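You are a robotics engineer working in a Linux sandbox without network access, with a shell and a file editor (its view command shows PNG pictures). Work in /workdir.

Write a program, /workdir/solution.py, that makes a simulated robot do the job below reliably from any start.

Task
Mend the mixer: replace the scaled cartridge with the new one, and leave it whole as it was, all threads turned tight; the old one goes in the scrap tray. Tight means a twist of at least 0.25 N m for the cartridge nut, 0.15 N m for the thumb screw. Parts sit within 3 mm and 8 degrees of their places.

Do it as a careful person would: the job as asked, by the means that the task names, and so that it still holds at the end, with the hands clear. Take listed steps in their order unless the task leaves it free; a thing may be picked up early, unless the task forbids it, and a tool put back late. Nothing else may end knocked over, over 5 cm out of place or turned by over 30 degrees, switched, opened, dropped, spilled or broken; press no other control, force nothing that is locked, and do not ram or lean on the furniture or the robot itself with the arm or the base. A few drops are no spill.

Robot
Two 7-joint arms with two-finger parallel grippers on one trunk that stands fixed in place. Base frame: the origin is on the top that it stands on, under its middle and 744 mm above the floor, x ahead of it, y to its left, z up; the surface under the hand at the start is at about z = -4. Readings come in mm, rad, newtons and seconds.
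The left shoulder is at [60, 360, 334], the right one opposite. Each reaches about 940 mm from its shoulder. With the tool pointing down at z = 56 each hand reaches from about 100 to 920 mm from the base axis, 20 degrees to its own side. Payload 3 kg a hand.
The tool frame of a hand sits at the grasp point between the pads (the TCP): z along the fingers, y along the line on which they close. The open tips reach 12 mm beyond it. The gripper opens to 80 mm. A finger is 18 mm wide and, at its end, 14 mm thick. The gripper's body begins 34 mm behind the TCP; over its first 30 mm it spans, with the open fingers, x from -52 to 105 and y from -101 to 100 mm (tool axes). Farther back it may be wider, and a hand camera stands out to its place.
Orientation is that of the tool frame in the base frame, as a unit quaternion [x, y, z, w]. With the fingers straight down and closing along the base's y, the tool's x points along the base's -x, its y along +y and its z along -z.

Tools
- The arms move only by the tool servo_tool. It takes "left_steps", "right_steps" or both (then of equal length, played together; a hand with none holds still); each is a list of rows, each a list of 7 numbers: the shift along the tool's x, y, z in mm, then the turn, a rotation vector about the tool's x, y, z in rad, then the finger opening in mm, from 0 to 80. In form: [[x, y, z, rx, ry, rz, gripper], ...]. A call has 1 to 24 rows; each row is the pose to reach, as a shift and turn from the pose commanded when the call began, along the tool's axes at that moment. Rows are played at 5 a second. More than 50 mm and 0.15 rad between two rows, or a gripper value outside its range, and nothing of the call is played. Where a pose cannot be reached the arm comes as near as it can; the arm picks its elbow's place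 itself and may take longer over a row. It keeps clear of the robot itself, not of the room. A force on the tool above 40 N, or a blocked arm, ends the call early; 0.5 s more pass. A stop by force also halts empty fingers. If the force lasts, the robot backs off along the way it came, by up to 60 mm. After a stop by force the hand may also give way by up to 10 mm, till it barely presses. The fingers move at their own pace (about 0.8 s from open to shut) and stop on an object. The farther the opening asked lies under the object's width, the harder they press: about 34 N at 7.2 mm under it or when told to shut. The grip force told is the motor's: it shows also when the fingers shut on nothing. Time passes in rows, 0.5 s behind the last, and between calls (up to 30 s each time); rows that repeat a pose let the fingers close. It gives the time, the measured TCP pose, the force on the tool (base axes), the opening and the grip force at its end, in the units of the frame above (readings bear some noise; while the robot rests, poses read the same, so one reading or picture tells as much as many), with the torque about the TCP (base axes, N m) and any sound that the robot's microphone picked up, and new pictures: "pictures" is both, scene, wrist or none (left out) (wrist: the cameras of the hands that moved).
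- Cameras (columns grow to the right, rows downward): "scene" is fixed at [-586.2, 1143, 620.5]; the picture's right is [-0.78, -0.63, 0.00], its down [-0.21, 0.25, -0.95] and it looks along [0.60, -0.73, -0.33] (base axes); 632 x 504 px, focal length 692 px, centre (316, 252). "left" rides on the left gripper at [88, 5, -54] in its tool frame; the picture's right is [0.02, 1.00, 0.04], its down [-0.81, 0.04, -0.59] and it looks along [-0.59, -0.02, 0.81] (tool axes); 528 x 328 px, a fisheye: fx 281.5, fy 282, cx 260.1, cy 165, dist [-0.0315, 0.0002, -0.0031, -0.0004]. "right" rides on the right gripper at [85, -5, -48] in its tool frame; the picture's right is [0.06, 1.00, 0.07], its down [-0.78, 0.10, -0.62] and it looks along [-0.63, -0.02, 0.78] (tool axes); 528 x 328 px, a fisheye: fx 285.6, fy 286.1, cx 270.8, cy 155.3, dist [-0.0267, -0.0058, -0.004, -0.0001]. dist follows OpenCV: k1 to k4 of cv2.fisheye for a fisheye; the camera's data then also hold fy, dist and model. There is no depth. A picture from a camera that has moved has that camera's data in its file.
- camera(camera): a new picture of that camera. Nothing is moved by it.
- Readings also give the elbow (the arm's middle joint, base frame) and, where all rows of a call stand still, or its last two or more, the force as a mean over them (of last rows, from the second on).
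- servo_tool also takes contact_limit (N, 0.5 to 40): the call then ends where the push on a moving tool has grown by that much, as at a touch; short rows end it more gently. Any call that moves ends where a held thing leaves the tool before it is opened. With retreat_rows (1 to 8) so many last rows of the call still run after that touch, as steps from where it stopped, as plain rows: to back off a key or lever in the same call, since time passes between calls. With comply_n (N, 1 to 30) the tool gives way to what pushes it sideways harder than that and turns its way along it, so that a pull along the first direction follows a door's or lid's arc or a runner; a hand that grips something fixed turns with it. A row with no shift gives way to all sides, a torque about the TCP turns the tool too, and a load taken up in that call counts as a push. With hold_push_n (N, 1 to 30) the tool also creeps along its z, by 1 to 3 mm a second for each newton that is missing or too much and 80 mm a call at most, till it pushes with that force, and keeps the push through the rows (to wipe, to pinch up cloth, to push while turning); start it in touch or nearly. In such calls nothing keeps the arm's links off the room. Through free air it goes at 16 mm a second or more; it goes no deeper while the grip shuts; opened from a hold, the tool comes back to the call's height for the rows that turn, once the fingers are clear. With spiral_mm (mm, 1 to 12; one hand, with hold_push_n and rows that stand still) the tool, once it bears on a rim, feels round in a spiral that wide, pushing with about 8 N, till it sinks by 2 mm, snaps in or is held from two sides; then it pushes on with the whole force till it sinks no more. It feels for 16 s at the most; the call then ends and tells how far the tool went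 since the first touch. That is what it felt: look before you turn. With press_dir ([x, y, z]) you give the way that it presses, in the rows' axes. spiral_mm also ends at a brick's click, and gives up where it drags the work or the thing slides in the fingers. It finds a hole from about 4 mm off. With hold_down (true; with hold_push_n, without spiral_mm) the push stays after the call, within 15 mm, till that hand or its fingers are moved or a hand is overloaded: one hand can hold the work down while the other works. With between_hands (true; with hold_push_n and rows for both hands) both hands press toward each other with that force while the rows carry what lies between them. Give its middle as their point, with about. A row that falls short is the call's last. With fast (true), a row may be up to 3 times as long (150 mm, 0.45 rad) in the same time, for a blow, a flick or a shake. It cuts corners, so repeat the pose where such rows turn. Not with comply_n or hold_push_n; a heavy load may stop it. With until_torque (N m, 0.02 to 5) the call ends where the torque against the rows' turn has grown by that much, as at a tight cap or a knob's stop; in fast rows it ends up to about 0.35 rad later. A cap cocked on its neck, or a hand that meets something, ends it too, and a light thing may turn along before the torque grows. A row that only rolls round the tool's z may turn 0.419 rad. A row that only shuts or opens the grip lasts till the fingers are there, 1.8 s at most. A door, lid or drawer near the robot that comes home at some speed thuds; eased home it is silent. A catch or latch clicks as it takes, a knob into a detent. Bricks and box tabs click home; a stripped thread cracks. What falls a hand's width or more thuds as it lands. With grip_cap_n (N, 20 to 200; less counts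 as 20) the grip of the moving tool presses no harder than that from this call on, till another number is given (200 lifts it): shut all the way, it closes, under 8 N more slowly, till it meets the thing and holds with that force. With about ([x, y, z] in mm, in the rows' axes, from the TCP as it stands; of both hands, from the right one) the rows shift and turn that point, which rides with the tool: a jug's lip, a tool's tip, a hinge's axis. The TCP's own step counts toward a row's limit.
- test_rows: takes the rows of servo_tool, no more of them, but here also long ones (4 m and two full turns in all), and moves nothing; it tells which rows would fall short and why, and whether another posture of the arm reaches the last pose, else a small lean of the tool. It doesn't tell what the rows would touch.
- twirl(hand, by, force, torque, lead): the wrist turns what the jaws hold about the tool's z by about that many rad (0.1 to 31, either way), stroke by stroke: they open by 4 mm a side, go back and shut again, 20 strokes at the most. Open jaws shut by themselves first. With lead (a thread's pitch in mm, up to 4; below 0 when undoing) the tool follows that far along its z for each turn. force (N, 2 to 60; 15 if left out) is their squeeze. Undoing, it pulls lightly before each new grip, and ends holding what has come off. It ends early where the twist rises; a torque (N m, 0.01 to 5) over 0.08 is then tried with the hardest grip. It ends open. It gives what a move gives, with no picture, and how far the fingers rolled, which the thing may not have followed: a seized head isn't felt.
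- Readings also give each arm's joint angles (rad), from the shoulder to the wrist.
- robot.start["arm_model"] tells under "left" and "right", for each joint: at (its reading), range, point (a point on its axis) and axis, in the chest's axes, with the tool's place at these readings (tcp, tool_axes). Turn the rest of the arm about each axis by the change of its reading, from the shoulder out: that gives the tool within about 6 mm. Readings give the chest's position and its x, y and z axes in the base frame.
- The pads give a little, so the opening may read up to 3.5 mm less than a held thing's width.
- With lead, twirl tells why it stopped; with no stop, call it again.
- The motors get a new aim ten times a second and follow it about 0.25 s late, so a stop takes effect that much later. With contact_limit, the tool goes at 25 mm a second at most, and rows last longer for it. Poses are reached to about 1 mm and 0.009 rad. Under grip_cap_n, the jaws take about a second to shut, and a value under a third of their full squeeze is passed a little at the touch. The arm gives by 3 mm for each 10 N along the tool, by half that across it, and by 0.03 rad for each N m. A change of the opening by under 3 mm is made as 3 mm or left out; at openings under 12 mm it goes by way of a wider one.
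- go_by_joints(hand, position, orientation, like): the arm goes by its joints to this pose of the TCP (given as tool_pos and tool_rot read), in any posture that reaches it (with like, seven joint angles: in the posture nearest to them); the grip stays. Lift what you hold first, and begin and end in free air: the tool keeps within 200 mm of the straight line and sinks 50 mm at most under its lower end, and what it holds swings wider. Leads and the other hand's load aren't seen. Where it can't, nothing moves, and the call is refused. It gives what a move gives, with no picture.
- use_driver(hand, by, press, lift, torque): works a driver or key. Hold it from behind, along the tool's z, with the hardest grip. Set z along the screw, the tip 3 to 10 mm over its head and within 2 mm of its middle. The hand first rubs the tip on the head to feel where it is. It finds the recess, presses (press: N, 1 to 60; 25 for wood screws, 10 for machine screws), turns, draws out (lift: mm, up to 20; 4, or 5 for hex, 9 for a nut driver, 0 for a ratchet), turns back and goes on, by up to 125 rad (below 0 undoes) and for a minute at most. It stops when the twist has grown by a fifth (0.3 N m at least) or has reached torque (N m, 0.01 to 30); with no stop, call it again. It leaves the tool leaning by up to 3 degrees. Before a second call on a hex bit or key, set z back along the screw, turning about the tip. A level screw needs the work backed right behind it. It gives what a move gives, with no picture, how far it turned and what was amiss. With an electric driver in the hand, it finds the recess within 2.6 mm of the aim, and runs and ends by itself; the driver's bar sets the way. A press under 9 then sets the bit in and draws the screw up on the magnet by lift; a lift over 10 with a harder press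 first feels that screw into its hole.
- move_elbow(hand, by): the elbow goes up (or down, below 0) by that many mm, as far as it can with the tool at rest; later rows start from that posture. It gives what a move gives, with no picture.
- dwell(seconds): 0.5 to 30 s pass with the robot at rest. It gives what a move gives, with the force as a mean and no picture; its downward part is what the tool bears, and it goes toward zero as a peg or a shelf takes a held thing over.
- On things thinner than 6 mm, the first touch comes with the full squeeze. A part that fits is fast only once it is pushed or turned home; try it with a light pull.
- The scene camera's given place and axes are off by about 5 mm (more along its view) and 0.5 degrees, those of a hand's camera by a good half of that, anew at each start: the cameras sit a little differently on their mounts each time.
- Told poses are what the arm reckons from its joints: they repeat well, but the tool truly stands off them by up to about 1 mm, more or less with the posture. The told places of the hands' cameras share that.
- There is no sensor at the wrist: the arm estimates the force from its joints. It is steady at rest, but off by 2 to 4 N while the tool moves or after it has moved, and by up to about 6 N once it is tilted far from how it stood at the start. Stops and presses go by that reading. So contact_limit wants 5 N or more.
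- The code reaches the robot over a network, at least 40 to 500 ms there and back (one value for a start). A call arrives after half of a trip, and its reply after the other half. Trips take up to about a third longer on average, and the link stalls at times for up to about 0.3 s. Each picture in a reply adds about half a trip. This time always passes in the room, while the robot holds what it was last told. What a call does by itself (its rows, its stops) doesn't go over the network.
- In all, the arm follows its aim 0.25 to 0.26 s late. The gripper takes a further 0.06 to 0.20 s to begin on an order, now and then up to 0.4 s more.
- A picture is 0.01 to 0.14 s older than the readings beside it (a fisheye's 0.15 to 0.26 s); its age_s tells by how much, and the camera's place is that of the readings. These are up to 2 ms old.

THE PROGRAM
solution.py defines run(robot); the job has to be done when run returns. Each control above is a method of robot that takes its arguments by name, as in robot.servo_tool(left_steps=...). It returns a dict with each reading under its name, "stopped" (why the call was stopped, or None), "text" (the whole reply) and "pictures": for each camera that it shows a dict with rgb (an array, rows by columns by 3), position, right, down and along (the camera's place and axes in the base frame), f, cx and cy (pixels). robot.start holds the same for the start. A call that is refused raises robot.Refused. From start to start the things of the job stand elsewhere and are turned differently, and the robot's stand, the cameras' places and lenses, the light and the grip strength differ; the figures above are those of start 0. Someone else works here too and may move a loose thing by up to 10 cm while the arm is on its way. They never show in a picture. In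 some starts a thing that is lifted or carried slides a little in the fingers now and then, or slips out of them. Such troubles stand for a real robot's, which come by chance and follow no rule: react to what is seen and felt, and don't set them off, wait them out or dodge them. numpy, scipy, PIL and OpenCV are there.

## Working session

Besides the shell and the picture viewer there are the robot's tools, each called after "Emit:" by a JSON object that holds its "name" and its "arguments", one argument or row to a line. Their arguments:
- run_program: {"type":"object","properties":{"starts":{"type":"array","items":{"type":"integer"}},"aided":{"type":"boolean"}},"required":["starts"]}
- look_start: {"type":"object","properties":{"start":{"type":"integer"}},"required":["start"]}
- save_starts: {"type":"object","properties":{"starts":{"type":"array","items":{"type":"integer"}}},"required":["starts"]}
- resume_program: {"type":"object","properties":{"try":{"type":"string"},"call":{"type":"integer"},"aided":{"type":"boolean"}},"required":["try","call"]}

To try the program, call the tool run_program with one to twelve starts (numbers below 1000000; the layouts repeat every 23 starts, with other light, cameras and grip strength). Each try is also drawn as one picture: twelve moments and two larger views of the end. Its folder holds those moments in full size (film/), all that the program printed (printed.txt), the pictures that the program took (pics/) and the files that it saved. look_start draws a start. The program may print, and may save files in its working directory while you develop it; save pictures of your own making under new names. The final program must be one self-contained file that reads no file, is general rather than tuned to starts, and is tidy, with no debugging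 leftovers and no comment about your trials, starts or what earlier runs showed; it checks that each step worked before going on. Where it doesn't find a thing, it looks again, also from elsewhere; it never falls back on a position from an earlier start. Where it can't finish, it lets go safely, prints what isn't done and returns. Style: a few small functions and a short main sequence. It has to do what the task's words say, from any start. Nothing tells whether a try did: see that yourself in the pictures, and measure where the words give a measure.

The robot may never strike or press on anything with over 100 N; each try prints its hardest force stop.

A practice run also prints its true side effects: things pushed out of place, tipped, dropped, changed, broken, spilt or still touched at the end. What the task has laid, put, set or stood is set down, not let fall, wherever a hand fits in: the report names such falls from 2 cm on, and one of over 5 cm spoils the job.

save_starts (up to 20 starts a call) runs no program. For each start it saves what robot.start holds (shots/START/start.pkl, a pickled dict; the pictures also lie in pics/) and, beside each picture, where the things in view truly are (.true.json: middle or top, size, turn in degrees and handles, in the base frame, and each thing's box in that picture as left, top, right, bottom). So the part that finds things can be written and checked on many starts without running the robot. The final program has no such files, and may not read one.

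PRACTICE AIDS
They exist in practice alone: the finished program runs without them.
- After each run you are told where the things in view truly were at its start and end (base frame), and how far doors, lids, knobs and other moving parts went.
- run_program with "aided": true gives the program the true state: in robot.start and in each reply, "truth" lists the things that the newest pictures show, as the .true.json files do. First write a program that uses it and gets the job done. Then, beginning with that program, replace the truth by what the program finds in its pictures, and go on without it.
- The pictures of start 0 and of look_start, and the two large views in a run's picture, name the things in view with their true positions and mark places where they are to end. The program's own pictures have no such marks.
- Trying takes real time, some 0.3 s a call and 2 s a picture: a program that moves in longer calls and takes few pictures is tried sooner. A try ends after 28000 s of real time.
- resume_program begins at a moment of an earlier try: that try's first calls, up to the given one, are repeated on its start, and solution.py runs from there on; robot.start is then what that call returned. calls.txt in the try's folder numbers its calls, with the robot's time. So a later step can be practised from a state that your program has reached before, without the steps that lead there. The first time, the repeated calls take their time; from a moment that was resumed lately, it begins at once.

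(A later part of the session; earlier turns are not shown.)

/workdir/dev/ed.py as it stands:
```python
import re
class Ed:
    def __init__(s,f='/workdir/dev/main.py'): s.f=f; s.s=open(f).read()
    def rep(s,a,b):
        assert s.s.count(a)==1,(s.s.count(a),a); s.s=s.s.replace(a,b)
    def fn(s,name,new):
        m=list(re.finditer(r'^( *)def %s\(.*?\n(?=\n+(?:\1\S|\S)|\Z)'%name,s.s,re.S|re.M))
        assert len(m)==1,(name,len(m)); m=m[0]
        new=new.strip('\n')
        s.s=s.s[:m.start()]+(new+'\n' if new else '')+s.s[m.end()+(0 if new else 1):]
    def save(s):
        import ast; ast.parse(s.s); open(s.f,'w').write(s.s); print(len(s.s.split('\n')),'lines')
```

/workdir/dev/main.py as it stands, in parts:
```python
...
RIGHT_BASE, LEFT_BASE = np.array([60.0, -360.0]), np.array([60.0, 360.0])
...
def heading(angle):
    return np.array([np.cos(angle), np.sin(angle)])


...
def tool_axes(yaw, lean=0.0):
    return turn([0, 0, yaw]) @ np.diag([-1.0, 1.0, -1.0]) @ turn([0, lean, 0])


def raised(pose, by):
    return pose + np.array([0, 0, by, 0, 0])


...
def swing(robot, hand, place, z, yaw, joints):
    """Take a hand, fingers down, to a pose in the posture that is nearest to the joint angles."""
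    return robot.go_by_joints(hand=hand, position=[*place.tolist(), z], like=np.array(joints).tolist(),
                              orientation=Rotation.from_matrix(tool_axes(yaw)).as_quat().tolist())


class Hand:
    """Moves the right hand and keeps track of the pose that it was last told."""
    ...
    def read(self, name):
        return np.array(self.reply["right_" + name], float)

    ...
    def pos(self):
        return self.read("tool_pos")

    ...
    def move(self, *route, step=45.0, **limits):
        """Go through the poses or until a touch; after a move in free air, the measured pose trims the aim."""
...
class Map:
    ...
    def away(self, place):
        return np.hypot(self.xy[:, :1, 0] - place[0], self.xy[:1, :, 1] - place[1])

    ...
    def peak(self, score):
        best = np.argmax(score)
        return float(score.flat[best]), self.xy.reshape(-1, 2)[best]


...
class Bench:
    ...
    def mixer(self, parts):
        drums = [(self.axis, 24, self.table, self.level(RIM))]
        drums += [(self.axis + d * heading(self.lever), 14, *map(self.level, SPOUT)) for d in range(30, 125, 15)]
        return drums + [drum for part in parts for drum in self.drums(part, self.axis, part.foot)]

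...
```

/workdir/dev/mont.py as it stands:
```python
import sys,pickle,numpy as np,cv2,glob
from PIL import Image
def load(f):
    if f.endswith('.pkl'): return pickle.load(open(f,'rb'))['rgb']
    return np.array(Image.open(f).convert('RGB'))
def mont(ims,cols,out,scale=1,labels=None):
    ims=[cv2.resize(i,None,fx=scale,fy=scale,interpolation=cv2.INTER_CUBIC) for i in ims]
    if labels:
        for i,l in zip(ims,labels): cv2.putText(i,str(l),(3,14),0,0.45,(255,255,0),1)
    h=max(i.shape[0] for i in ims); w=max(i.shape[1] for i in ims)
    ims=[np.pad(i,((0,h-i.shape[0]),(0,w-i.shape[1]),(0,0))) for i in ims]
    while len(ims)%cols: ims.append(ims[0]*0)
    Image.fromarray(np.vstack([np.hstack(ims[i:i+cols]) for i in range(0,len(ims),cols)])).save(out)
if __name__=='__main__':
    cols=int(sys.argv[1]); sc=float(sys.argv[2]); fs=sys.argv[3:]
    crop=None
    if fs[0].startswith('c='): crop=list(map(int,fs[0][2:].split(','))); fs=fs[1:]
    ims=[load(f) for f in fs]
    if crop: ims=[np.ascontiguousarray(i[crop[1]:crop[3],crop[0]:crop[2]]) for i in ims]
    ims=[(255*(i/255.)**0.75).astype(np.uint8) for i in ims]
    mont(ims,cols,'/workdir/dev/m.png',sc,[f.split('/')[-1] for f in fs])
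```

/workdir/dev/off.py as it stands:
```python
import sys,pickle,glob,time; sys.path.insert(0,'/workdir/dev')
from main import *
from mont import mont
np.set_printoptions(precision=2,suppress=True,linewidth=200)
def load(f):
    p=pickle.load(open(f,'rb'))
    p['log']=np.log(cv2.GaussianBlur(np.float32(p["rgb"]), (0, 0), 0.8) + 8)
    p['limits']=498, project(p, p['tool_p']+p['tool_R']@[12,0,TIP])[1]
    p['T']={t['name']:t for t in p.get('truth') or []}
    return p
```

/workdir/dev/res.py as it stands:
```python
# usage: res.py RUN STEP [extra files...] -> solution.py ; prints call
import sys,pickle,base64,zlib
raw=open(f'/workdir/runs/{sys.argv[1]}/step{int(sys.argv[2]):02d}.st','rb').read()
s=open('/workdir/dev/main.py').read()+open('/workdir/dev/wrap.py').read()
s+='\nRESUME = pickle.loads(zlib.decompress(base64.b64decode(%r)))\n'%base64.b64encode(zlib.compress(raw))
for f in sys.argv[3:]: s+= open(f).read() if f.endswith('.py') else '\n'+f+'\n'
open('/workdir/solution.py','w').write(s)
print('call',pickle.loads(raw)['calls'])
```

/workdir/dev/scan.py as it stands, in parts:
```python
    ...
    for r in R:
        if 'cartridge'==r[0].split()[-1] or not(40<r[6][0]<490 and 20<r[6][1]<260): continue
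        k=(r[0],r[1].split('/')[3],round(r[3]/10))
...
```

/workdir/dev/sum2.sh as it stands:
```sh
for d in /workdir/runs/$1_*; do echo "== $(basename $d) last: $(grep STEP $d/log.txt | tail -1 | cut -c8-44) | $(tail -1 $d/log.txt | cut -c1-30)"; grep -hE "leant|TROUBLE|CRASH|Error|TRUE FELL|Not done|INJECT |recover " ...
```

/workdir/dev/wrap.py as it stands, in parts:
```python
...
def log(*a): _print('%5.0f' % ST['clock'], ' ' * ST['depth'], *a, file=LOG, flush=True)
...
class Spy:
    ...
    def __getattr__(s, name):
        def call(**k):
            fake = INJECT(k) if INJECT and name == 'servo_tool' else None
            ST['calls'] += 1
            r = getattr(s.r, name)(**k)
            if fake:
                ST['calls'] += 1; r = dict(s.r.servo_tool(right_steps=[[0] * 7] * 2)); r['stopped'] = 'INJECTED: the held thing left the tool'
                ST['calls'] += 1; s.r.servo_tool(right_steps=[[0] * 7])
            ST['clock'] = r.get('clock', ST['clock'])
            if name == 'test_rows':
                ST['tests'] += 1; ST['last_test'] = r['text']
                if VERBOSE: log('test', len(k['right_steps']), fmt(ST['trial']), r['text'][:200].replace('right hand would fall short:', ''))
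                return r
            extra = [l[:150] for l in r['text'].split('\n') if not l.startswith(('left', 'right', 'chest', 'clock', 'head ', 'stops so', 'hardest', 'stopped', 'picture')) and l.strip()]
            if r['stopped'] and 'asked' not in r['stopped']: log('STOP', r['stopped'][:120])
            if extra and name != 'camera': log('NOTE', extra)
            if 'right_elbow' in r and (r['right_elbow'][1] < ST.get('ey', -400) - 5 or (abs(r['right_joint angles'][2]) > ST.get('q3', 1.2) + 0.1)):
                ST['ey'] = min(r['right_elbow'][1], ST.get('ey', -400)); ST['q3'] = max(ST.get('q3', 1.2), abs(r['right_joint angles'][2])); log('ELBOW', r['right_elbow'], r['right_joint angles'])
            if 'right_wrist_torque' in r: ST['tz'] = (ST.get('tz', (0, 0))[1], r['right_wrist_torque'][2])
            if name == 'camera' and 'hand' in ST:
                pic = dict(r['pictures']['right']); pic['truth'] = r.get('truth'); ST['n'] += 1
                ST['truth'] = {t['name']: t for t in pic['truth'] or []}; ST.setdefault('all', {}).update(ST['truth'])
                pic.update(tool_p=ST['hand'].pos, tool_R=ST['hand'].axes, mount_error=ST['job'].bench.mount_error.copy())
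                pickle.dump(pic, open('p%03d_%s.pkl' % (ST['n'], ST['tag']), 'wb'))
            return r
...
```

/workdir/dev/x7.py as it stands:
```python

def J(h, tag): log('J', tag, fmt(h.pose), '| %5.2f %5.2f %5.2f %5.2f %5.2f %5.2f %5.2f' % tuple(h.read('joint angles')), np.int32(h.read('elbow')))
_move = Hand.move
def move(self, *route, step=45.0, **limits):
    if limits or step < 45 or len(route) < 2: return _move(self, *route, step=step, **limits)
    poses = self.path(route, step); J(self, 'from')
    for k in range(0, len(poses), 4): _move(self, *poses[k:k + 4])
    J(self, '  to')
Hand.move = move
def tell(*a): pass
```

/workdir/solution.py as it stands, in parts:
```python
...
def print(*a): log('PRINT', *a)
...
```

```bash
cd /workdir/dev && python - <<'E'
from ed import Ed
e=Ed()
e.rep('''            now, poses = poses[:24], poses[24:]
''','''            tilted = [tool_axes(*pose[3:])[:, 2] @ self.aim_axes[:, 2] < np.cos(0.15) for pose in poses[:23]]
            count = [*tilted, True].index(True) + 1
            now, poses = poses[:count], poses[count:]
''')
e.rep('''                return self.rise(self.pos[2] - self.pose[2])
''','''                return self.rise(self.pos[2] - self.pose[2])
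            if any(tilted):
                self.mind_elbow()
''')
e.rep('''    def rise(self, by):''','''    def mind_elbow(self):
        """Raise the elbow again if tilting the hand has swung it out toward the wall."""
        (x, y), elbow = self.pos[:2] - RIGHT_BASE, self.read("elbow")[:2] - RIGHT_BASE
        if elbow @ [y, -x] > 70 * np.hypot(x, y):
            self.reply = self.robot.move_elbow(hand="right", by=200)

    def rise(self, by):''')
e.rep('''        return floor.peak(room - 0.1 * floor.away(self.axis))[1]''','''        return floor.peak(room * (floor.away(RIGHT_BASE) < 700) - 0.1 * floor.away(self.axis))[1]''')
e.fn('park_left_arm','''
def park_left_arm(robot):
    """Fold the left arm, swing it out to its side and stretch it there, which frees the room over the mixer."""
    start = -robot.start["left_joint angles"][0]
    stops = [(a, 380, 511, -0.55, 2.15, 1.54) for a in np.linspace(start, 1.85, int(abs(1.85 - start) / 1.2) + 2)]
    for angle, reach, z, shoulder, elbow, wrist in [*stops, (1.85, 603, 577, 0.25, 1.1, 1.79)]:
        joints = [-angle, shoulder, 0, elbow, 0, wrist, -0.5]
        with suppress(robot.Refused):
            swing(robot, "left", LEFT_BASE + reach * heading(angle), z, angle - 0.5, joints)
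''')
e.rep("import re\n","import re\nfrom contextlib import suppress\n")
e.save()
E
sed -i "s/            if 'right_wrist_torque' in r:/            if name == 'move_elbow': log('RAISE', ST.get('el'), '->', r['right_elbow'], r['right_joint angles'][:3])\n            ST['el'] = r.get('right_elbow')\n&/" wrap.py
cd .. && python dev/res.py 056_start219 8 dev/x7.py LAST=9
```

```text
837 lines
call 222
```

Emit:
{"name": "resume_program", "arguments": {
  "try": "056_start219",
  "call": 222,
  "aided": true
}}

```text
start 219: the program ran to its end; ended at 621 s after 206 calls; force stops 0; side effects: none; picture: runs/060_start219/film.png
truly, at the start (base frame, mm): new cartridge middle [315.0, 112.0, 41.0], turned -82.0 degrees; mixer handle middle [168.0, 124.0, 152.0], turned -104.0 degrees; tap shroud middle [203.0, 116.0, 126.0], turned -104.0 degrees; thumb screw middle [203.0, 116.0, 161.0], turned -104.0 degrees; scrap top [168.0, -102.0, -1.0], turned -105.0 degrees; screw rest middle [326.0, 451.0, 22.0], turned -122.0 degrees; leaflet middle [531.0, 282.0, 132.0], turned -100.0 degrees
truly, at the end (base frame, mm): new cartridge middle [203.0, 117.0, 110.0], turned 76.0 degrees; limiter ring middle [448.0, -79.0, 0.0], turned -103.0 degrees; mixer handle middle [314.0, -46.0, 6.0], turned -104.0 degrees; cartridge nut middle [432.0, -175.0, 6.0], turned -7.0 degrees; tap shroud middle [328.0, -160.0, 8.0], turned -104.0 degrees; thumb screw middle [349.0, -55.0, 16.0], turned -20.0 degrees; scaled cartridge middle [168.0, -103.0, 45.0], turned -24.0 degrees; scrap top [168.0, -102.0, -1.0], turned -105.0 degrees; scrap tray middle [168.0, -102.0, 10.0], turned -105.0 degrees; leaflet middle [531.0, 282.0, 132.0], turned -100.0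 degrees; screw rest middle [326.0, 451.0, 22.0], turned -122.0 degrees
```

```bash
cd /workdir && cat runs/060*/log.txt | sed 's/^ *//; s/  *J/ J/' | cut -c1-130 | grep -v "J from"
```

```text
0  STEP 8 scrap scaled cartridge call 223
0     unwind 
366 J   to [200.8 -72.1 316.2 0.80 0.50] |  0.87 -0.37  0.17  2.45  0.16  1.55  0.16 [  25 -380  658]
368   find_tray -> [168.0 -103.0] 
380 J   to [202.8 115.7 164.4 2.40 -0.60] |  1.39  0.12 -0.21  2.44  1.09  0.67 -2.13 [  97 -247  638]
396 J   to [168.0 -103.0 76.5 3.80 -0.60] |  1.25  0.12 -0.18  2.72  0.32  0.89 -3.00 [ 111 -253  638]
398    lower -> 14.02 
398    TROUBLE in set_down it does not come to rest where it should [168.2 -102.4 75.5 3.80 -0.60] open 23.4 call 260 
398  PRINT scrap scaled cartridge: it does not come to rest where it should
398  recover scaled cartridge
404 J   to [432.0 -276.0 76.5 4.40 -0.60] |  0.85  0.29 -0.46  2.51 -0.44  0.82 -3.64 [ 193 -263  616]
407    lower -> 10.12 
427     ELBOW [44.9, -263.0, 644.9] [-0.44, -0.218, 1.407, 2.122, 0.127, 1.447, -0.271]
428     ELBOW [64.1, -249.1, 641.0] [-0.775, -0.211, 1.677, 2.026, 0.237, 1.6, -0.003]
432 J   to [203.8 -69.1 316.2 0.80 0.50] | -0.04 -0.65  0.96  2.41  0.45  1.68 -0.21 [ -89 -286  615]
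433   find_tray -> [168.0 -103.0] 
433    find scaled cartridge, [432.0 -276.0], 87.43
433      unwind 
442 J   to [413.4 -230.3 143.7 2.00 0.50] |  0.61 -0.07 -0.13  2.73 -0.85  0.71 -0.79 [ 114 -334  655]
443      -> ([432.5 -275.2], {}) 
443      TRUE [432.0, -275.0, 41.0] yaw 11.0 tilt 0 err [0.50 -0.25]
449       ELBOW [68.0, -413.8, 655.8] [0.913, -0.342, -0.499, 2.744, -0.379, 0.658, -2.147]
459 J   to [432.5 -275.2 96.5 4.40 -0.60] |  0.42  0.21 -0.04  2.50 -0.56  0.93 -3.56 [ 193 -303  625]
468 J   to [168.0 -103.0 76.5 3.80 -0.60] |  0.69  0.13  0.36  2.72  0.24  0.87 -2.94 [ 131 -263  637]
472    lower -> 3.52 
492 J   to [203.8 -69.1 316.2 0.80 0.50] |  0.42 -0.42  0.57  2.44  0.27  1.58  0.02 [ -18 -346  651]
494   find_tray -> [168.0 -103.0] 
494  STEP 9 refit new cartridge call 339
494    find new cartridge, [309.0 114.5], 87.43
506 J   to [259.7 113.7 263.7 3.20 0.50] |  0.60 -0.08  0.67  2.39 -0.65  0.73 -1.45 [  64 -296  653]
507      -> ([315.1 112.8], {}) 
507      TRUE [315.0, 112.0, 41.0] yaw -82.0 tilt 0 err [0.12 0.75]
507    bar_angle -> 1.70 
520 J   to [315.1 112.8 96.5 0.80 -0.35] |  0.55  0.41  0.41  2.34 -1.23  0.21  1.29 [ 210 -230  594]
530      ELBOW [221.0, -420.1, 612.0] [-0.801, 0.393, 1.114, 2.751, -1.065, 0.058, 0.016]
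533      RAISE [221.0, -420.1, 612.0] -> [182.7, -351.0, 637.0] [-0.632, 0.232, 1.307]
535      RAISE [195.0, -389.3, 630.1] -> [183.0, -361.0, 637.0] [-0.689, 0.216, 1.223]
538      RAISE [187.2, -374.0, 635.1] -> [171.0, -335.0, 640.2] [-0.286, 0.122, 0.731]
546 J   to [432.0 -276.0 76.5 4.40 -0.35] | -0.33  0.22  0.58  2.60 -0.69  0.68 -3.54 [ 203 -360  628]
548     lower -> 0.02 
552    find new cartridge, [432.0 -276.0], 87.43
554      ELBOW [149.1, -455.0, 634.1] [-1.461, 0.415, 1.89, 2.482, -0.686, 1.19, -3.501]
555      ELBOW [140.1, -473.0, 630.1] [-1.545, 0.461, 1.927, 2.517, -0.602, 1.112, -3.234]
556      ELBOW [105.9, -398.9, 655.0] [-1.99, 0.236, 2.36, 2.545, -0.337, 0.998, -3.445]
556      RAISE [140.1, -473.0, 630.1] -> [105.9, -398.9, 655.0] [-1.99, 0.236, 2.36]
560      ELBOW [72.0, -411.0, 655.9] [-2.271, 0.316, 2.609, 2.691, -0.227, 0.768, -2.957]
560      RAISE [83.0, -436.9, 650.0] -> [72.0, -411.0, 655.9] [-2.271, 0.316, 2.609]
564      ELBOW [48.0, -413.0, 655.9] [-2.346, 0.384, 2.794, 2.812, -0.675, 0.646, -1.574]
564      RAISE [62.0, -438.1, 651.1] -> [48.0, -413.0, 655.9] [-2.346, 0.384, 2.794]
568 J   to [413.4 -230.3 143.7 2.00 0.50] | -1.90  0.10  2.38  2.72 -0.91  0.75 -0.76 [ 122 -350  654]
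569      -> ([433.4 -275.0], {}) 
569      TRUE [433.0, -275.0, 41.0] yaw 124.0 tilt 0 err [0.38 0.00]
569    bar_angle -> 2.17 
571       unwind 
584 J   to [433.4 -275.0 114.7 2.17 0.00] |  0.78 -0.01 -0.56  2.78  0.00  0.37 -1.95 [ 139 -343  650]
597 J   to [202.8 115.7 203.2 1.33 0.00] |  1.17  0.04  0.11  2.39 -0.00  0.72 -0.05 [  89 -268  646]
606   lower -> -0.03 
612 J   to [202.8 115.7 197.3 2.00 0.00] |  1.12  0.05  0.16  2.39 -0.02  0.70 -0.70 [  91 -266  645]
620    lower -> 1.00 
621   feel -> 1.00 
621  END
```

```bash
cd /workdir && sed -n '254,270p' runs/060*/calls.txt | cut -c1-220; grep -hE "^ *[0-9]+ {3,}lower" runs/05[256]*/log.txt | awk '{print int($4+0.5)}' | sort -n | uniq -c | tr '\n' ';'
```

```text
254 392.0 s servo_tool
255 392.9 s servo_tool
256 394.1 s servo_tool
257 395.0 s servo_tool
258 396.0 s servo_tool
259 397.1 s servo_tool
260 398.4 s servo_tool
261 398.5 s test_rows
262 400.0 s servo_tool
263 401.4 s servo_tool
264 403.0 s servo_tool
265 404.5 s servo_tool
266 406.1 s servo_tool
267 407.4 s servo_tool
268 408.6 s servo_tool
269 410.7 s servo_tool
270 410.8 s test_rows
      1 -14;      1 -8;      1 -7;      1 -3;      1 -1;    249 0;    127 1;     44 2;     15 3;     32 4;     17 5;      1 6;      1 8;      1 12;      2 13;      3 14;      3 15;      6 16;      1 17;      3 18;      4 19;      6 20;      6 21;      4 22;      1 23;      3 24;      2 26;      1 29;      2 32;      3 33;      3 35;      1 36;      3 37;      1 38;
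```

```bash
cd /workdir && cp dev/main.py solution.py && cat >> solution.py <<'E'

def run(robot):
    h = Hand(robot); h.grip = 0.0
    def show(): print(np.round(h.pos, 1), h.reply['right_ft_force'], h.reply['right_wrist_torque'], h.reply['right_joint angles'], str(h.reply.get('stopped'))[:150], [l[:150] for l in h.reply['text'].split('\n') if not l.startswith(('left', 'right', 'chest', 'clock', 'stopped'))])
    show(); goal = h.pose - [0, 0, 22, 0, 0]
    for k in range(6):
        h.move(goal, step=2, contact_limit=8); show()
    robot.camera(camera='right'); robot.camera(camera='scene')
E
```

```text
(no output)
```

Emit:
{"name": "resume_program", "arguments": {
  "try": "060_start219",
  "call": 258,
  "aided": true
}}

```text
start 219: the program ran to its end; ended at 405 s after 8 calls; force stops 0; side effects: mt old is still touched; picture: runs/061_start219/film.png
truly, at the start (base frame, mm): new cartridge middle [315.0, 112.0, 41.0], turned -82.0 degrees; mixer handle middle [168.0, 124.0, 152.0], turned -104.0 degrees; tap shroud middle [203.0, 116.0, 126.0], turned -104.0 degrees; thumb screw middle [203.0, 116.0, 161.0], turned -104.0 degrees; scrap top [168.0, -102.0, -1.0], turned -105.0 degrees; screw rest middle [326.0, 451.0, 22.0], turned -122.0 degrees; leaflet middle [531.0, 282.0, 132.0], turned -100.0 degrees
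truly, at the end (base frame, mm): new cartridge middle [315.0, 112.0, 41.0], turned -82.0 degrees; limiter ring middle [448.0, -79.0, 0.0], turned -103.0 degrees; mixer handle middle [314.0, -46.0, 6.0], turned -104.0 degrees; cartridge nut middle [432.0, -175.0, 6.0], turned -7.0 degrees; tap shroud middle [328.0, -160.0, 8.0], turned -104.0 degrees; thumb screw middle [349.0, -55.0, 16.0], turned -20.0 degrees; scaled cartridge middle [168.0, -102.0, 45.0], turned -23.0 degrees; scrap top [168.0, -102.0, -1.0], turned -105.0 degrees; scrap tray middle [168.0, -102.0, 10.0], turned -105.0 degrees
[ 167.8 -103.3   76.6] [2.1, -2.1, 1.8] [0.62, -0.16, -0.36] [1.25, 0.119, -0.178, 2.721, 0.325, 0.888, -3.014] None []
[ 167.8 -102.9   65. ] [1.6, -1.3, 0.6] [0.25, -0.1, -0.17] [1.244, 0.159, -0.168, 2.714, 0.342, 0.859, -3.032] stopped in row 9 (right hand): the force on the tool changed by as much as was asked; the commanded pose now lies on the row's line, as far along as t []
[ 167.9 -102.4   65.4] [1.8, -0.8, 1.0] [0.33, -0.13, -0.24] [1.244, 0.162, -0.166, 2.709, 0.337, 0.866, -3.021] stopped in row 3 (right hand): the force on the tool changed by as much as was asked; the commanded pose now lies on the row's line, as far along as t []
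[ 168.  -102.9   65.3] [1.6, -0.6, 1.7] [0.3, -0.08, -0.24] [1.243, 0.161, -0.164, 2.71, 0.339, 0.862, -3.026] stopped in row 3 (right hand): the force on the tool changed by as much as was asked; the commanded pose now lies on the row's line, as far along as t []
[ 168.  -102.8   65.2] [1.2, -0.2, 2.1] [0.35, -0.16, -0.22] [1.241, 0.161, -0.162, 2.71, 0.339, 0.862, -3.026] stopped in row 3 (right hand): the force on the tool changed by as much as was asked; the commanded pose now lies on the row's line, as far along as t []
[ 168.  -102.7   65.2] [0.5, -0.7, 0.8] [0.37, -0.1, -0.22] [1.239, 0.159, -0.161, 2.712, 0.337, 0.859, -3.025] stopped in row 3 (right hand): the force on the tool changed by as much as was asked; the commanded pose now lies on the row's line, as far along as t []
[ 168.2 -102.7   65.2] [1.1, -0.7, 1.4] [0.43, -0.12, -0.22] [1.237, 0.159, -0.159, 2.712, 0.335, 0.859, -3.025] stopped in row 3 (right hand): the force on the tool changed by as much as was asked; the commanded pose now lies on the row's line, as far along as t []
```

```bash
cd /workdir/dev && python - <<'E'
from ed import Ed
e=Ed()
e.fn('lower','''
    def lower(self, pose, force=8.0):
        """Come down on a pose until something bears the hand, also at a harder push; tell how far over it that is."""
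        for more in (0, 4, 4, 4):
            before = self.pos[2]
            self.move(raised(pose, -6 - 0.3 * force), step=min(2, 45 / force), contact_limit=min(force + more, 31))
            if self.pos[2] < pose[2] + 1.5 or (more and self.pos[2] > before - 1):
                break
        return self.pos[2] - pose[2]
''')
e.rep('''        for _ in range(2):
            if self.hand.pos[2] > pose[2] + 2:
                self.hand.move(pose, step=4, contact_limit=10)
''','''        for force in (10, 13):
            if self.hand.pos[2] > pose[2] + 2:
                self.hand.move(pose, step=4, contact_limit=force)
''')
e.save()
E
cd .. && cat dev/main.py dev/wrap.py > solution.py && echo "def tell(*a): pass" >> solution.py
cat > dev/sum3.sh <<'E'
for d in /workdir/runs/$1_*; do s=${d##*start}; echo "$s L$((s%23)) elbow $(grep ELBOW $d/log.txt | tr -d '[],' | awk '{if($4<m)m=$4}END{print m}') unwind $(grep -c unwind $d/log.txt) raise $(grep -c RAISE $d/log.txt) twist $(grep -h twist $d/log.txt | awk '$3>0.14{printf "%s ",$3}') feel $(grep -h 'feel ->' $d/log.txt | awk '{printf "%.1f ",$4}')"; done
E
```

```text
837 lines
```

Emit:
{"name": "run_program", "arguments": {
  "starts": [257,260,263,264,265,266,267,269,271,272,273,275],
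  "aided": true
}}

```text
start 257: the program ran to its end; ended at 569 s after 1197 calls; force stops 0; side effects: none; picture: runs/062_start257/film.png
truly, at the start (base frame, mm): new cartridge middle [210.0, 326.0, 35.0], turned -53.0 degrees; mixer handle middle [115.0, 209.0, 139.0], turned -85.0 degrees; tap shroud middle [149.0, 212.0, 116.0], turned -85.0 degrees; thumb screw middle [149.0, 212.0, 150.0], turned 82.0 degrees; scrap top [188.0, 10.0, -5.0], turned -92.0 degrees; leaflet middle [433.0, 516.0, 123.0], turned -78.0 degrees; screw rest middle [137.0, 461.0, 1.0], turned 123.0 degrees
truly, at the end (base frame, mm): new cartridge middle [447.0, 48.0, 35.0], turned 158.0 degrees; limiter ring middle [436.0, 144.0, -4.0], turned -85.0 degrees; mixer handle middle [241.0, 170.0, 1.0], turned -92.0 degrees; cartridge nut middle [365.0, -8.0, 1.0], turned -157.0 degrees; tap shroud middle [344.0, 96.0, 3.0], turned -108.0 degrees; thumb screw middle [275.0, 169.0, 10.0], turned 27.0 degrees; scrap top [188.0, 10.0, -5.0], turned -92.0 degrees; scrap tray middle [188.0, 10.0, 7.0], turned -92.0 degrees

start 260: the program ran to its end; ended at 878 s after 697 calls; force stops 0; side effects: none; picture: runs/062_start260/film.png
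truly, at the start (base frame, mm): new cartridge middle [26.0, 201.0, 40.0], turned 26.0 degrees; mixer handle middle [132.0, 98.0, 150.0], turned -104.0 degrees; tap shroud middle [167.0, 90.0, 125.0], turned -104.0 degrees; thumb screw middle [167.0, 90.0, 160.0], turned 38.0 degrees; scrap top [145.0, -144.0, -2.0], turned -104.0 degrees; leaflet middle [483.0, 373.0, 135.0], turned -91.0 degrees; screw rest middle [293.0, 388.0, 5.0], turned 69.0 degrees
truly, at the end (base frame, mm): mixer handle middle [132.0, 98.0, 150.0], turned -104.0 degrees; tap shroud middle [167.0, 89.0, 126.0], turned -103.0 degrees; thumb screw middle [167.0, 90.0, 160.0], turned -118.0 degrees; scaled cartridge middle [145.0, -146.0, 44.0], turned -12.0 degrees; scrap top [145.0, -144.0, -2.0], turned -104.0 degrees; scrap tray middle [145.0, -144.0, 10.0], turned -104.0 degrees

start 263: the program ran to its end; ended at 844 s after 563 calls; force stops 0; side effects: none; picture: runs/062_start263/film.png
truly, at the start (base frame, mm): new cartridge middle [172.0, 165.0, 41.0], turned 127.0 degrees; mixer handle middle [156.0, -1.0, 146.0], turned -91.0 degrees; tap shroud middle [191.0, -2.0, 123.0], turned -91.0 degrees; thumb screw middle [191.0, -2.0, 158.0], turned -139.0 degrees; scrap top [227.0, -224.0, 0.0], turned -105.0 degrees; leaflet middle [532.0, 179.0, 121.0], turned -87.0 degrees; scrap tray middle [227.0, -224.0, 10.0], turned -105.0 degrees
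truly, at the end (base frame, mm): mixer handle middle [156.0, -1.0, 148.0], turned -91.0 degrees; tap shroud middle [191.0, -2.0, 124.0], turned -91.0 degrees; thumb screw middle [191.0, -2.0, 157.0], turned 14.0 degrees; scaled cartridge middle [227.0, -223.0, 44.0], turned -33.0 degrees; scrap top [227.0, -224.0, 0.0], turned -105.0 degrees; scrap tray middle [227.0, -224.0, 10.0], turned -105.0 degrees

start 264: the program ran to its end; ended at 936 s after 687 calls; force stops 0; side effects: none; picture: runs/062_start264/film.png
truly, at the start (base frame, mm): new cartridge middle [338.0, 270.0, 33.0], turned -133.0 degrees; mixer handle middle [116.0, 191.0, 132.0], turned -84.0 degrees; tap shroud middle [149.0, 194.0, 110.0], turned -84.0 degrees; scrap top [207.0, -19.0, -5.0], turned -103.0 degrees; leaflet middle [387.0, 569.0, 135.0], turned -79.0 degrees
truly, at the end (base frame, mm): new cartridge middle [149.0, 194.0, 95.0], turned -85.0 degrees; mixer handle middle [116.0, 191.0, 133.0], turned -85.0 degrees; tap shroud middle [149.0, 194.0, 111.0], turned 173.0 degrees; thumb screw middle [149.0, 194.0, 142.0], turned -11.0 degrees; scaled cartridge middle [206.0, -22.0, 37.0], turned -27.0 degrees; scrap tray middle [207.0, -19.0, 5.0], turned -103.0 degrees

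start 265: the program ran to its end; ended at 1051 s after 637 calls; force stops 0; side effects: none; picture: runs/062_start265/film.png
truly, at the start (base frame, mm): new cartridge middle [315.0, 112.0, 41.0], turned -82.0 degrees; mixer handle middle [168.0, 124.0, 152.0], turned -104.0 degrees; tap shroud middle [203.0, 116.0, 126.0], turned -104.0 degrees; thumb screw middle [203.0, 116.0, 161.0], turned -104.0 degrees; scrap top [168.0, -102.0, -1.0], turned -105.0 degrees; leaflet middle [531.0, 282.0, 132.0], turned -100.0 degrees; screw rest middle [326.0, 451.0, 22.0], turned -122.0 degrees
truly, at the end (base frame, mm): new cartridge middle [203.0, 116.0, 110.0], turned -104.0 degrees; mixer handle middle [167.0, 125.0, 152.0], turned -104.0 degrees; tap shroud middle [203.0, 116.0, 127.0], turned -102.0 degrees; thumb screw middle [203.0, 116.0, 161.0], turned 90.0 degrees; scaled cartridge middle [168.0, -105.0, 45.0], turned -24.0 degrees; scrap top [168.0, -102.0, -1.0], turned -105.0 degrees; scrap tray middle [168.0, -102.0, 10.0], turned -105.0 degrees

start 266: the program ran to its end; ended at 826 s after 514 calls; force stops 0; side effects: none; picture: runs/062_start266/film.png
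truly, at the start (base frame, mm): new cartridge middle [132.0, 188.0, 37.0], turned 134.0 degrees; mixer handle middle [144.0, -2.0, 134.0], turned -96.0 degrees; tap shroud middle [176.0, -5.0, 112.0], turned -96.0 degrees; thumb screw middle [176.0, -5.0, 144.0], turned 103.0 degrees; scrap top [183.0, -233.0, 0.0], turned -105.0 degrees; leaflet middle [461.0, 360.0, 130.0], turned -90.0 degrees
truly, at the end (base frame, mm): mixer handle middle [143.0, -1.0, 135.0], turned -96.0 degrees; tap shroud middle [176.0, -5.0, 112.0], turned -96.0 degrees; thumb screw middle [176.0, -5.0, 143.0], turned 4.0 degrees; scaled cartridge middle [183.0, -234.0, 41.0], turned -61.0 degrees; scrap tray middle [183.0, -233.0, 11.0], turned -105.0 degrees

start 267: the program ran to its end; ended at 877 s after 607 calls; force stops 2, the hardest at 49 N; side effects: none; picture: runs/062_start267/film.png
truly, at the start (base frame, mm): new cartridge middle [84.0, 172.0, 35.0], turned -12.0 degrees; mixer handle middle [105.0, 117.0, 130.0], turned -104.0 degrees; tap shroud middle [135.0, 109.0, 109.0], turned -104.0 degrees; thumb screw middle [135.0, 109.0, 140.0], turned -162.0 degrees; leaflet middle [421.0, 411.0, 129.0], turned -111.0 degrees
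truly, at the end (base frame, mm): new cartridge middle [135.0, 110.0, 95.0], turned -104.0 degrees; mixer handle middle [105.0, 118.0, 131.0], turned -105.0 degrees; tap shroud middle [135.0, 109.0, 110.0], turned -104.0 degrees; thumb screw middle [135.0, 109.0, 139.0], turned 57.0 degrees; scaled cartridge middle [90.0, -148.0, 39.0], turned -1.0 degrees; scrap tray middle [89.0, -146.0, 11.0], turned -104.0 degrees

start 269: the program ran to its end; ended at 865 s after 554 calls; force stops 0; side effects: none; picture: runs/062_start269/film.png
truly, at the start (base frame, mm): new cartridge middle [96.0, 155.0, 37.0], turned 40.0 degrees; mixer handle middle [142.0, 102.0, 146.0], turned -104.0 degrees; tap shroud middle [177.0, 93.0, 122.0], turned -104.0 degrees; thumb screw middle [177.0, 93.0, 159.0], turned -84.0 degrees; scrap top [126.0, -152.0, -5.0], turned -124.0 degrees; leaflet middle [524.0, 403.0, 121.0], turned -108.0 degrees; screw rest middle [217.0, 347.0, 2.0], turned -65.0 degrees
truly, at the end (base frame, mm): new cartridge middle [178.0, 94.0, 106.0], turned 76.0 degrees; mixer handle middle [142.0, 103.0, 148.0], turned -105.0 degrees; tap shroud middle [177.0, 93.0, 123.0], turned -105.0 degrees; thumb screw middle [177.0, 93.0, 158.0], turned -122.0 degrees; scaled cartridge middle [125.0, -154.0, 41.0], turned -13.0 degrees; scrap top [126.0, -152.0, -5.0], turned -124.0 degrees; scrap tray middle [126.0, -152.0, 5.0], turned -124.0 degrees

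start 271: the program ran to its end; ended at 1174 s after 722 calls; force stops 3, the hardest at 40 N; side effects: none; picture: runs/062_start271/film.png
truly, at the start (base frame, mm): new cartridge middle [287.0, 307.0, 32.0], turned 17.0 degrees; mixer handle middle [136.0, 147.0, 131.0], turned -100.0 degrees; tap shroud middle [168.0, 141.0, 108.0], turned -100.0 degrees; thumb screw middle [168.0, 141.0, 140.0], turned 60.0 degrees; scrap top [162.0, -74.0, -6.0], turned -85.0 degrees; leaflet middle [517.0, 324.0, 127.0], turned -94.0 degrees; screw rest middle [246.0, 452.0, 0.0], turned -149.0 degrees
truly, at the end (base frame, mm): new cartridge middle [168.0, 141.0, 94.0], turned -101.0 degrees; limiter ring middle [168.0, 142.0, 112.0], turned -100.0 degrees; mixer handle middle [296.0, -3.0, 0.0], turned -100.0 degrees; cartridge nut middle [168.0, 141.0, 98.0], turned -85.0 degrees; tap shroud middle [210.0, 48.0, 13.0], turned -73.0 degrees; thumb screw middle [328.0, -8.0, 9.0], turned -89.0 degrees; scaled cartridge middle [163.0, -80.0, 36.0], turned -8.0 degrees; scrap top [162.0, -74.0, -6.0], turned -85.0 degrees; leaflet middle [517.0, 324.0, 127.0], turned -94.0 degrees

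start 272: the program ran to its end; ended at 887 s after 539 calls; force stops 0; side effects: none; picture: runs/062_start272/film.png
truly, at the start (base frame, mm): new cartridge middle [200.0, 229.0, 36.0], turned -17.0 degrees; mixer handle middle [142.0, 129.0, 132.0], turned -104.0 degrees; tap shroud middle [172.0, 121.0, 110.0], turned -104.0 degrees; thumb screw middle [172.0, 121.0, 142.0], turned 155.0 degrees; screw rest middle [237.0, 449.0, 5.0], turned -126.0 degrees; leaflet middle [546.0, 356.0, 135.0], turned -115.0 degrees
truly, at the end (base frame, mm): new cartridge middle [173.0, 121.0, 96.0], turned -105.0 degrees; mixer handle middle [141.0, 129.0, 133.0], turned -104.0 degrees; tap shroud middle [173.0, 120.0, 112.0], turned -104.0 degrees; thumb screw middle [172.0, 121.0, 141.0], turned -67.0 degrees; scaled cartridge middle [150.0, -119.0, 40.0], turned -13.0 degrees; scrap tray middle [148.0, -117.0, 11.0], turned -96.0 degrees

start 273: the program ran to its end; ended at 1028 s after 640 calls; force stops 0; side effects: none; picture: runs/062_start273/film.png
truly, at the start (base frame, mm): new cartridge middle [244.0, 287.0, 40.0], turned -7.0 degrees; mixer handle middle [113.0, 187.0, 139.0], turned -86.0 degrees; tap shroud middle [146.0, 190.0, 117.0], turned -86.0 degrees; thumb screw middle [146.0, 190.0, 149.0], turned -167.0 degrees; scrap top [190.0, -47.0, 2.0], turned -95.0 degrees; leaflet middle [334.0, 594.0, 123.0], turned -88.0 degrees
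truly, at the end (base frame, mm): new cartridge middle [146.0, 190.0, 102.0], turned -86.0 degrees; mixer handle middle [113.0, 187.0, 140.0], turned -85.0 degrees; tap shroud middle [145.0, 189.0, 118.0], turned -86.0 degrees; thumb screw middle [146.0, 190.0, 149.0], turned 117.0 degrees; scaled cartridge middle [189.0, -52.0, 44.0], turned 52.0 degrees; scrap top [190.0, -46.0, 2.0], turned -95.0 degrees; scrap tray middle [190.0, -46.0, 13.0], turned -95.0 degrees

start 275: the program ran to its end; ended at 808 s after 540 calls; force stops 0; side effects: none; picture: runs/062_start275/film.png
truly, at the start (base frame, mm): new cartridge middle [269.0, 258.0, 42.0], turned 175.0 degrees; mixer handle middle [143.0, 209.0, 146.0], turned -98.0 degrees; tap shroud middle [177.0, 204.0, 122.0], turned -98.0 degrees; thumb screw middle [177.0, 204.0, 155.0], turned -98.0 degrees; scrap top [165.0, -36.0, 3.0], turned -100.0 degrees; leaflet middle [430.0, 586.0, 122.0], turned -85.0 degrees
truly, at the end (base frame, mm): new cartridge middle [177.0, 205.0, 107.0], turned 81.0 degrees; mixer handle middle [143.0, 210.0, 146.0], turned -99.0 degrees; tap shroud middle [177.0, 204.0, 123.0], turned -99.0 degrees; thumb screw middle [177.0, 204.0, 155.0], turned 7.0 degrees; scaled cartridge middle [164.0, -40.0, 46.0], turned 4.0 degrees; scrap top [165.0, -36.0, 3.0], turned -100.0 degrees; scrap tray middle [165.0, -36.0, 13.0], turned -100.0 degrees
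```

```bash
cd /workdir && W=140 N=14 bash dev/sum2.sh 062; bash dev/sum3.sh 062
```

```text
== 062_start257 last: STEP 10 withdraw new cartridge call 1 |   569  END
 204 approach SLIP [288.2 164.8 123.3 2.73 -0.01] open 0.0  <handle>
 240  = handle [241.0, 170.0, 1.0] yaw -92.0 tilt 0 [-9.0, 11.0]
 240  = thumb screw [275.0, 169.0, 10.0] yaw 27.0 tilt 0 [-3.0, 24.0]
 508 approach no way to reach it [448.0 48.3 104.9 0.20 -0.60] open 38.6 row 6, 7, 8, 9, 10, 11, 12, 13, 14, 15, 16, 17, 18, 19 (row 6: join <new cartridge>
 520 approach no way to reach it [448.0 48.3 104.9 0.20 -0.60] open 63.6 row 6, 7, 8, 9, 10, 11, 12, 13, 14, 15, 16, 17, 18, 19 (row 6: join <new cartridge>
 532 approach no way to reach it [448.0 48.3 104.9 0.20 -0.60] open 80.0 row 6, 7, 8, 9, 10, 11, 12, 13, 14, 15, 16, 17, 18, 19 (row 6: join <new cartridge>
 569 PRINT Not done: refit new cartridge, refit cartridge nut, tighten cartridge nut, refit limiter ring, refit shroud, refit handle, tighte
== 062_start260 last: STEP 16 scrap scaled cartridge call 6 |   877  END
== 062_start263 last: STEP 16 scrap scaled cartridge call 5 |   844  END
== 062_start264 last: STEP 16 scrap scaled cartridge call 6 |   936  END
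 726  = shroud [319.0, 36.0, 3.0] yaw -61.0 tilt 0 [-9.0, 14.0]
== 062_start265 last: STEP 16 scrap scaled cartridge call 6 |  1051  END
 494 approach SLIP [544.6 -31.7 86.0 0.40 -0.36] open 16.3  <new cartridge>
 544  = new cartridge [542.0, -33.0, 41.0] yaw -117.0 tilt 0 [-5.0, 87.0]
== 062_start266 last: STEP 16 scrap scaled cartridge call 5 |   826  END
== 062_start267 last: STEP 16 scrap scaled cartridge call 6 |   877  END
 646 feel stopped in row 1 (right hand): the force on the tool passed its limit at 40 N (t [135.2 108.7 128.1 2.00 -0.00] open 24.4  <limiter ring>
== 062_start269 last: STEP 16 scrap scaled cartridge call 5 |   864  END
== 062_start271 last: STEP 14 withdraw shroud call 720 |  1173  END
 586  = cartridge nut [512.0, -68.0, -1.0] yaw -6.0 tilt 0 [-10.0, 9.0]
 838 approach SLIP [246.5 27.5 43.4 2.00 -0.00] open 2.9  <shroud>
 886  = shroud [276.0, -24.0, 12.0] yaw -89.0 tilt 34 [-12.0, 37.0]
 922 approach SLIP [237.8 31.3 47.4 2.73 -0.00] open 32.3  <shroud>
 972 search it is not in sight [249.3 165.6 384.0 0.00 0.50] open 79.7 
 1064 approach SLIP [211.9 78.6 121.5 1.98 0.00] open 25.0  <shroud>
 1173 PRINT Not done: refit shroud, refit handle, tighten thumb screw, scrap scaled cartridge
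== 062_start272 last: STEP 16 scrap scaled cartridge call 5 |   886  END
== 062_start273 last: STEP 16 scrap scaled cartridge call 6 |  1028  END
== 062_start275 last: STEP 16 scrap scaled cartridge call 5 |   808  END
257 L4 elbow  unwind 1 raise 5 twist  feel -8.3 
260 L7 elbow -450.2 unwind 1 raise 4 twist 0.38 0.34 0.24 0.38  feel 0.9 4.8 0.2 0.1 1.2 1.9 -0.3 
263 L10 elbow -254.0 unwind 1 raise 0 twist 0.16 0.77 0.58 0.15 0.21 0.47  feel 0.3 5.2 -0.1 -0.2 0.7 1.0 -0.6 
264 L11 elbow -407.0 unwind 1 raise 1 twist 0.37 0.19 0.33 0.30 0.20  feel 0.6 4.4 -0.1 -0.1 0.7 1.0 -0.6 
265 L12 elbow -212.0 unwind 1 raise 0 twist 0.53 0.36 0.30 0.38  feel -19.6 1.1 4.7 0.2 0.3 1.4 1.9 -0.2 
266 L13 elbow -415.9 unwind 0 raise 1 twist 0.54 0.41 0.32 0.19  feel 0.5 3.6 0.0 -0.1 -0.2 1.2 -0.5 
267 L14 elbow -431.0 unwind 1 raise 0 twist 0.54 0.25 0.48 0.20 0.22  feel 0.2 4.1 -0.1 -0.0 0.8 1.1 -0.8 
269 L16 elbow -418.2 unwind 1 raise 0 twist 0.51 0.48 0.30 0.43  feel 0.3 4.8 -0.4 -0.4 0.9 1.1 -0.8 
271 L18 elbow -424.9 unwind 1 raise 0 twist 0.48 0.35  feel 0.7 4.7 0.1 0.1 -4.2 -4.1 -4.3 
272 L19 elbow -410.0 unwind 1 raise 0 twist 0.43 0.26 0.29 0.36 0.35  feel 0.4 4.0 0.0 -0.1 1.0 1.1 -0.5 
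273 L20 elbow -285.9 unwind 1 raise 2 twist 0.22 0.50 0.48 0.32 0.27  feel 0.3 4.6 0.1 -0.1 0.9 1.3 -0.6 
275 L22 elbow  unwind 1 raise 1 twist 0.44 0.44 0.26 0.27  feel 0.9 5.0 0.5 0.2 1.1 1.7 0.1 
```

```bash
cd /workdir && awk '/STEP 9 /,/STEP 10 /' runs/062_start257/log.txt | sed 's/  */ /g' | cut -c1-250 | head -16; echo; awk '/STEP 13 /,/STEP 14 /' runs/062_start271/log.txt | sed 's/  */ /g' | grep -v PRINT | cut -c1-150 | head -60; python dev/mont.py 3 1 $(ls runs/062_start271/p*_again.pkl | sed -n '3p;5p;7p;10p;14p;17p')
```

```text
 450 STEP 9 refit new cartridge call 348
 450 find new cartridge, [208.5 329.0], 79.24
 455 -> ([209.8 325.9], {}) 
 455 TRUE [210.0, 326.0, 35.0] yaw -53.0 tilt 0 err [-0.25 -0.12]
 455 bar_angle -> 5.37 
 479 RAISE [203.0, -187.0, 571.1] -> [176.0, -176.9, 577.9] [0.862, 0.483, 0.38]
 482 RAISE [209.0, -181.0, 563.0] -> [180.9, -169.0, 570.0] [0.892, 0.518, 0.319]
 484 RAISE [211.0, -162.0, 545.0] -> [211.0, -161.0, 545.0] [0.787, 0.63, 0.415]
 485 approach -> [209.8 325.9 55.0 2.80 -0.60] tests 132
 494 RAISE [243.1, -204.0, 556.0] -> [210.0, -179.0, 561.2] [0.827, 0.55, 0.147]
 504 lower -> -0.08 
 508 find new cartridge, [448.0 48.0], 79.24
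 508 TROUBLE in approach no way to reach it [448.0 48.3 104.9 0.20 -0.60] open 38.6 call 662 row 6, 7, 8, 9, 10, 11, 12, 13, 14, 15, 16, 17, 18, 19 (row 6: joint 5, 6 at its end (1 is at the sho
 508 PRINT refit new cartridge: no way to reach it
 508 recover new cartridge
 520 find new cartridge, [448.0 48.0], 79.24

 813 STEP 13 refit shroud call 472
 813 find shroud, [348.0 -108.0], 14.41
 820 -> ([340.8 -111.0], {}) 
 820 TRUE [341.0, -112.0, 2.0] yaw -99.0 tilt 0 err [-0.25 1.00]
 838 STOP stopped in row 10 (right hand): the held thing left the tool; the commanded pose is now the measured one
 838 TROUBLE in approach the held thing left the tool [246.5 27.5 43.4 2.00 -0.00] open 2.9 call 488 
 838 recover shroud
 852 lower -> -4.21 
 854 feel -> -4.21 
 854 search shroud
 880 ELBOW [63.1, -408.9, 656.9] [1.161, -0.382, -0.276, 2.314, 0.29, 1.513, 0.857]
 886 FELL found [274.5 -32.5]
 886 TRUE FELL shroud [276.0, -24.0, 12.0] yaw -89.0 tilt 34 [-12.0, 37.0]
 886 find shroud, [274.5 -32.5], 14.41
 899 -> ([275.5 -27.6], {}) 
 899 TRUE [276.0, -24.0, 12.0] yaw -89.0 tilt 34 err [-0.50 -3.62]
 922 STOP stopped in row 20 (right hand): the held thing left the tool; the commanded pose is now the measured one
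 922 TROUBLE in approach the held thing left the tool [237.8 31.3 47.4 2.73 -0.00] open 32.3 call 542 
 922 recover shroud
 938 lower -> -4.11 
 939 feel -> -4.11 
 939 search shroud
 966 ELBOW [84.1, -424.9, 653.0] [1.372, -0.412, -0.459, 2.316, 0.229, 1.497, 0.923]
 972 TROUBLE in search it is not in sight [249.3 165.6 384.0 0.00 0.50] open 79.7 call 575 
 972 find shroud, [237.8 31.3], 14.41
 992 TRUE [250.0, 21.0, 12.0] yaw -171.0 tilt 32 err None
 992 search shroud
 1029 TROUBLE in search it is not in sight [249.3 165.6 384.0 0.00 0.50] open 79.7 call 619 
 1029 recover shroud
 1032 find shroud, [237.8 31.3], 14.41
 1046 -> ([247.8 26.3], {}) 
 1046 TRUE [250.0, 21.0, 12.0] yaw -171.0 tilt 32 err [-2.20 5.30]
 1064 STOP stopped in row 10 (right hand): the held thing left the tool; the commanded pose is now the measured one
 1064 TROUBLE in approach the held thing left the tool [211.9 78.6 121.5 1.98 0.00] open 25.0 call 642 
 1064 recover shroud
 1078 STOP stopped in row 3 (right hand): the force on the tool passed its limit at 40 N (the readings are from after the stop); th
 1078 lower -> -4.31 
 1079 feel -> -4.31 
 1079 search shroud
 1112 TROUBLE in search it is not in sight [249.3 165.6 384.0 0.00 0.50] open 79.7 call 675 
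 1112 find shroud, [211.9 78.6], 14.41
 1127 TRUE [210.0, 48.0, 13.0] yaw -73.0 tilt 90 err None
 1127 search shroud
 1169 TROUBLE in search it is not in sight [249.3 165.6 384.0 0.00 0.50] open 79.7 call 719 
 1169 recover shroud
 1171 STEP 14 withdraw shroud call 720
```

View /workdir/dev/m.png

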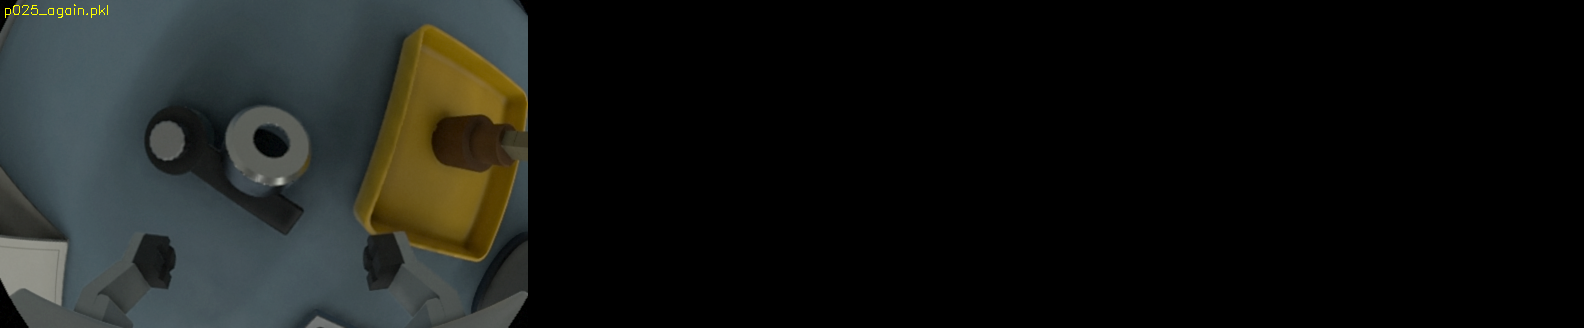

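```bash
cd /workdir/dev && sed -i "s/if 'cartridge'==r\[0\].split()\[-1\] or/if r[0].split()[-1] not in ('nut','shroud') or/; /^    print(pickle.load/d" scan.py && python scan.py | cut -c1-130
```

```text
('cartridge nut', '043_start116', 9) p046_again.pkl ([630.0, 184.0, 12.0], 90, -145.0, [-9.0, 33.0]) 260
('cartridge nut', '047_start204', 9) p108_again.pkl ([227.0, 161.0, 16.0], 90, 160.0, [-6.0, 38.0]) 141
('cartridge nut', '047_start219', 9) p055_again.pkl ([407.0, -188.0, 16.0], 90, -54.0, [-11.0, 43.0]) 140
('cartridge nut', '049_start143', 9) p030_lie.pkl ([409.0, -67.0, 17.0], 90, 110.0, [-9.0, 43.0]) 143
('cartridge nut', '049_start201', 9) p026_lie.pkl ([306.0, -151.0, 9.0], 90, 37.0, [-16.0, 35.0]) 152
('cartridge nut', '049_start206', 16) p023_handle.pkl ([304.0, 157.0, 15.0], 159, -159.0, [-1.0, 31.0]) 172
('cartridge nut', '053_start223', 9) p008_tip0nut.pkl ([315.0, -159.0, 11.0], 90, 3.0, [-16.0, 39.0]) 140
('cartridge nut', '054_start223', 9) p004_tip1nut.pkl ([314.0, -156.0, 11.0], 90, 2.0, [-10.0, 33.0]) 140
('tap shroud', '045_start115', 18) p032_new.pkl ([515.0, -592.0, -732.0], 180, -161.0, [-744.0, -721.0]) 1117
('tap shroud', '049_start209', 9) p030_shroud.pkl ([481.0, 60.0, 23.0], 90, 34.0, [-3.0, 48.0]) 285
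('tap shroud', '062_start271', 3) p025_again.pkl ([276.0, -24.0, 12.0], 34, -89.0, [-12.0, 37.0]) 143
('tap shroud', '062_start271', 9) p043_search.pkl ([210.0, 48.0, 13.0], 90, -73.0, [-14.0, 39.0]) 145
```

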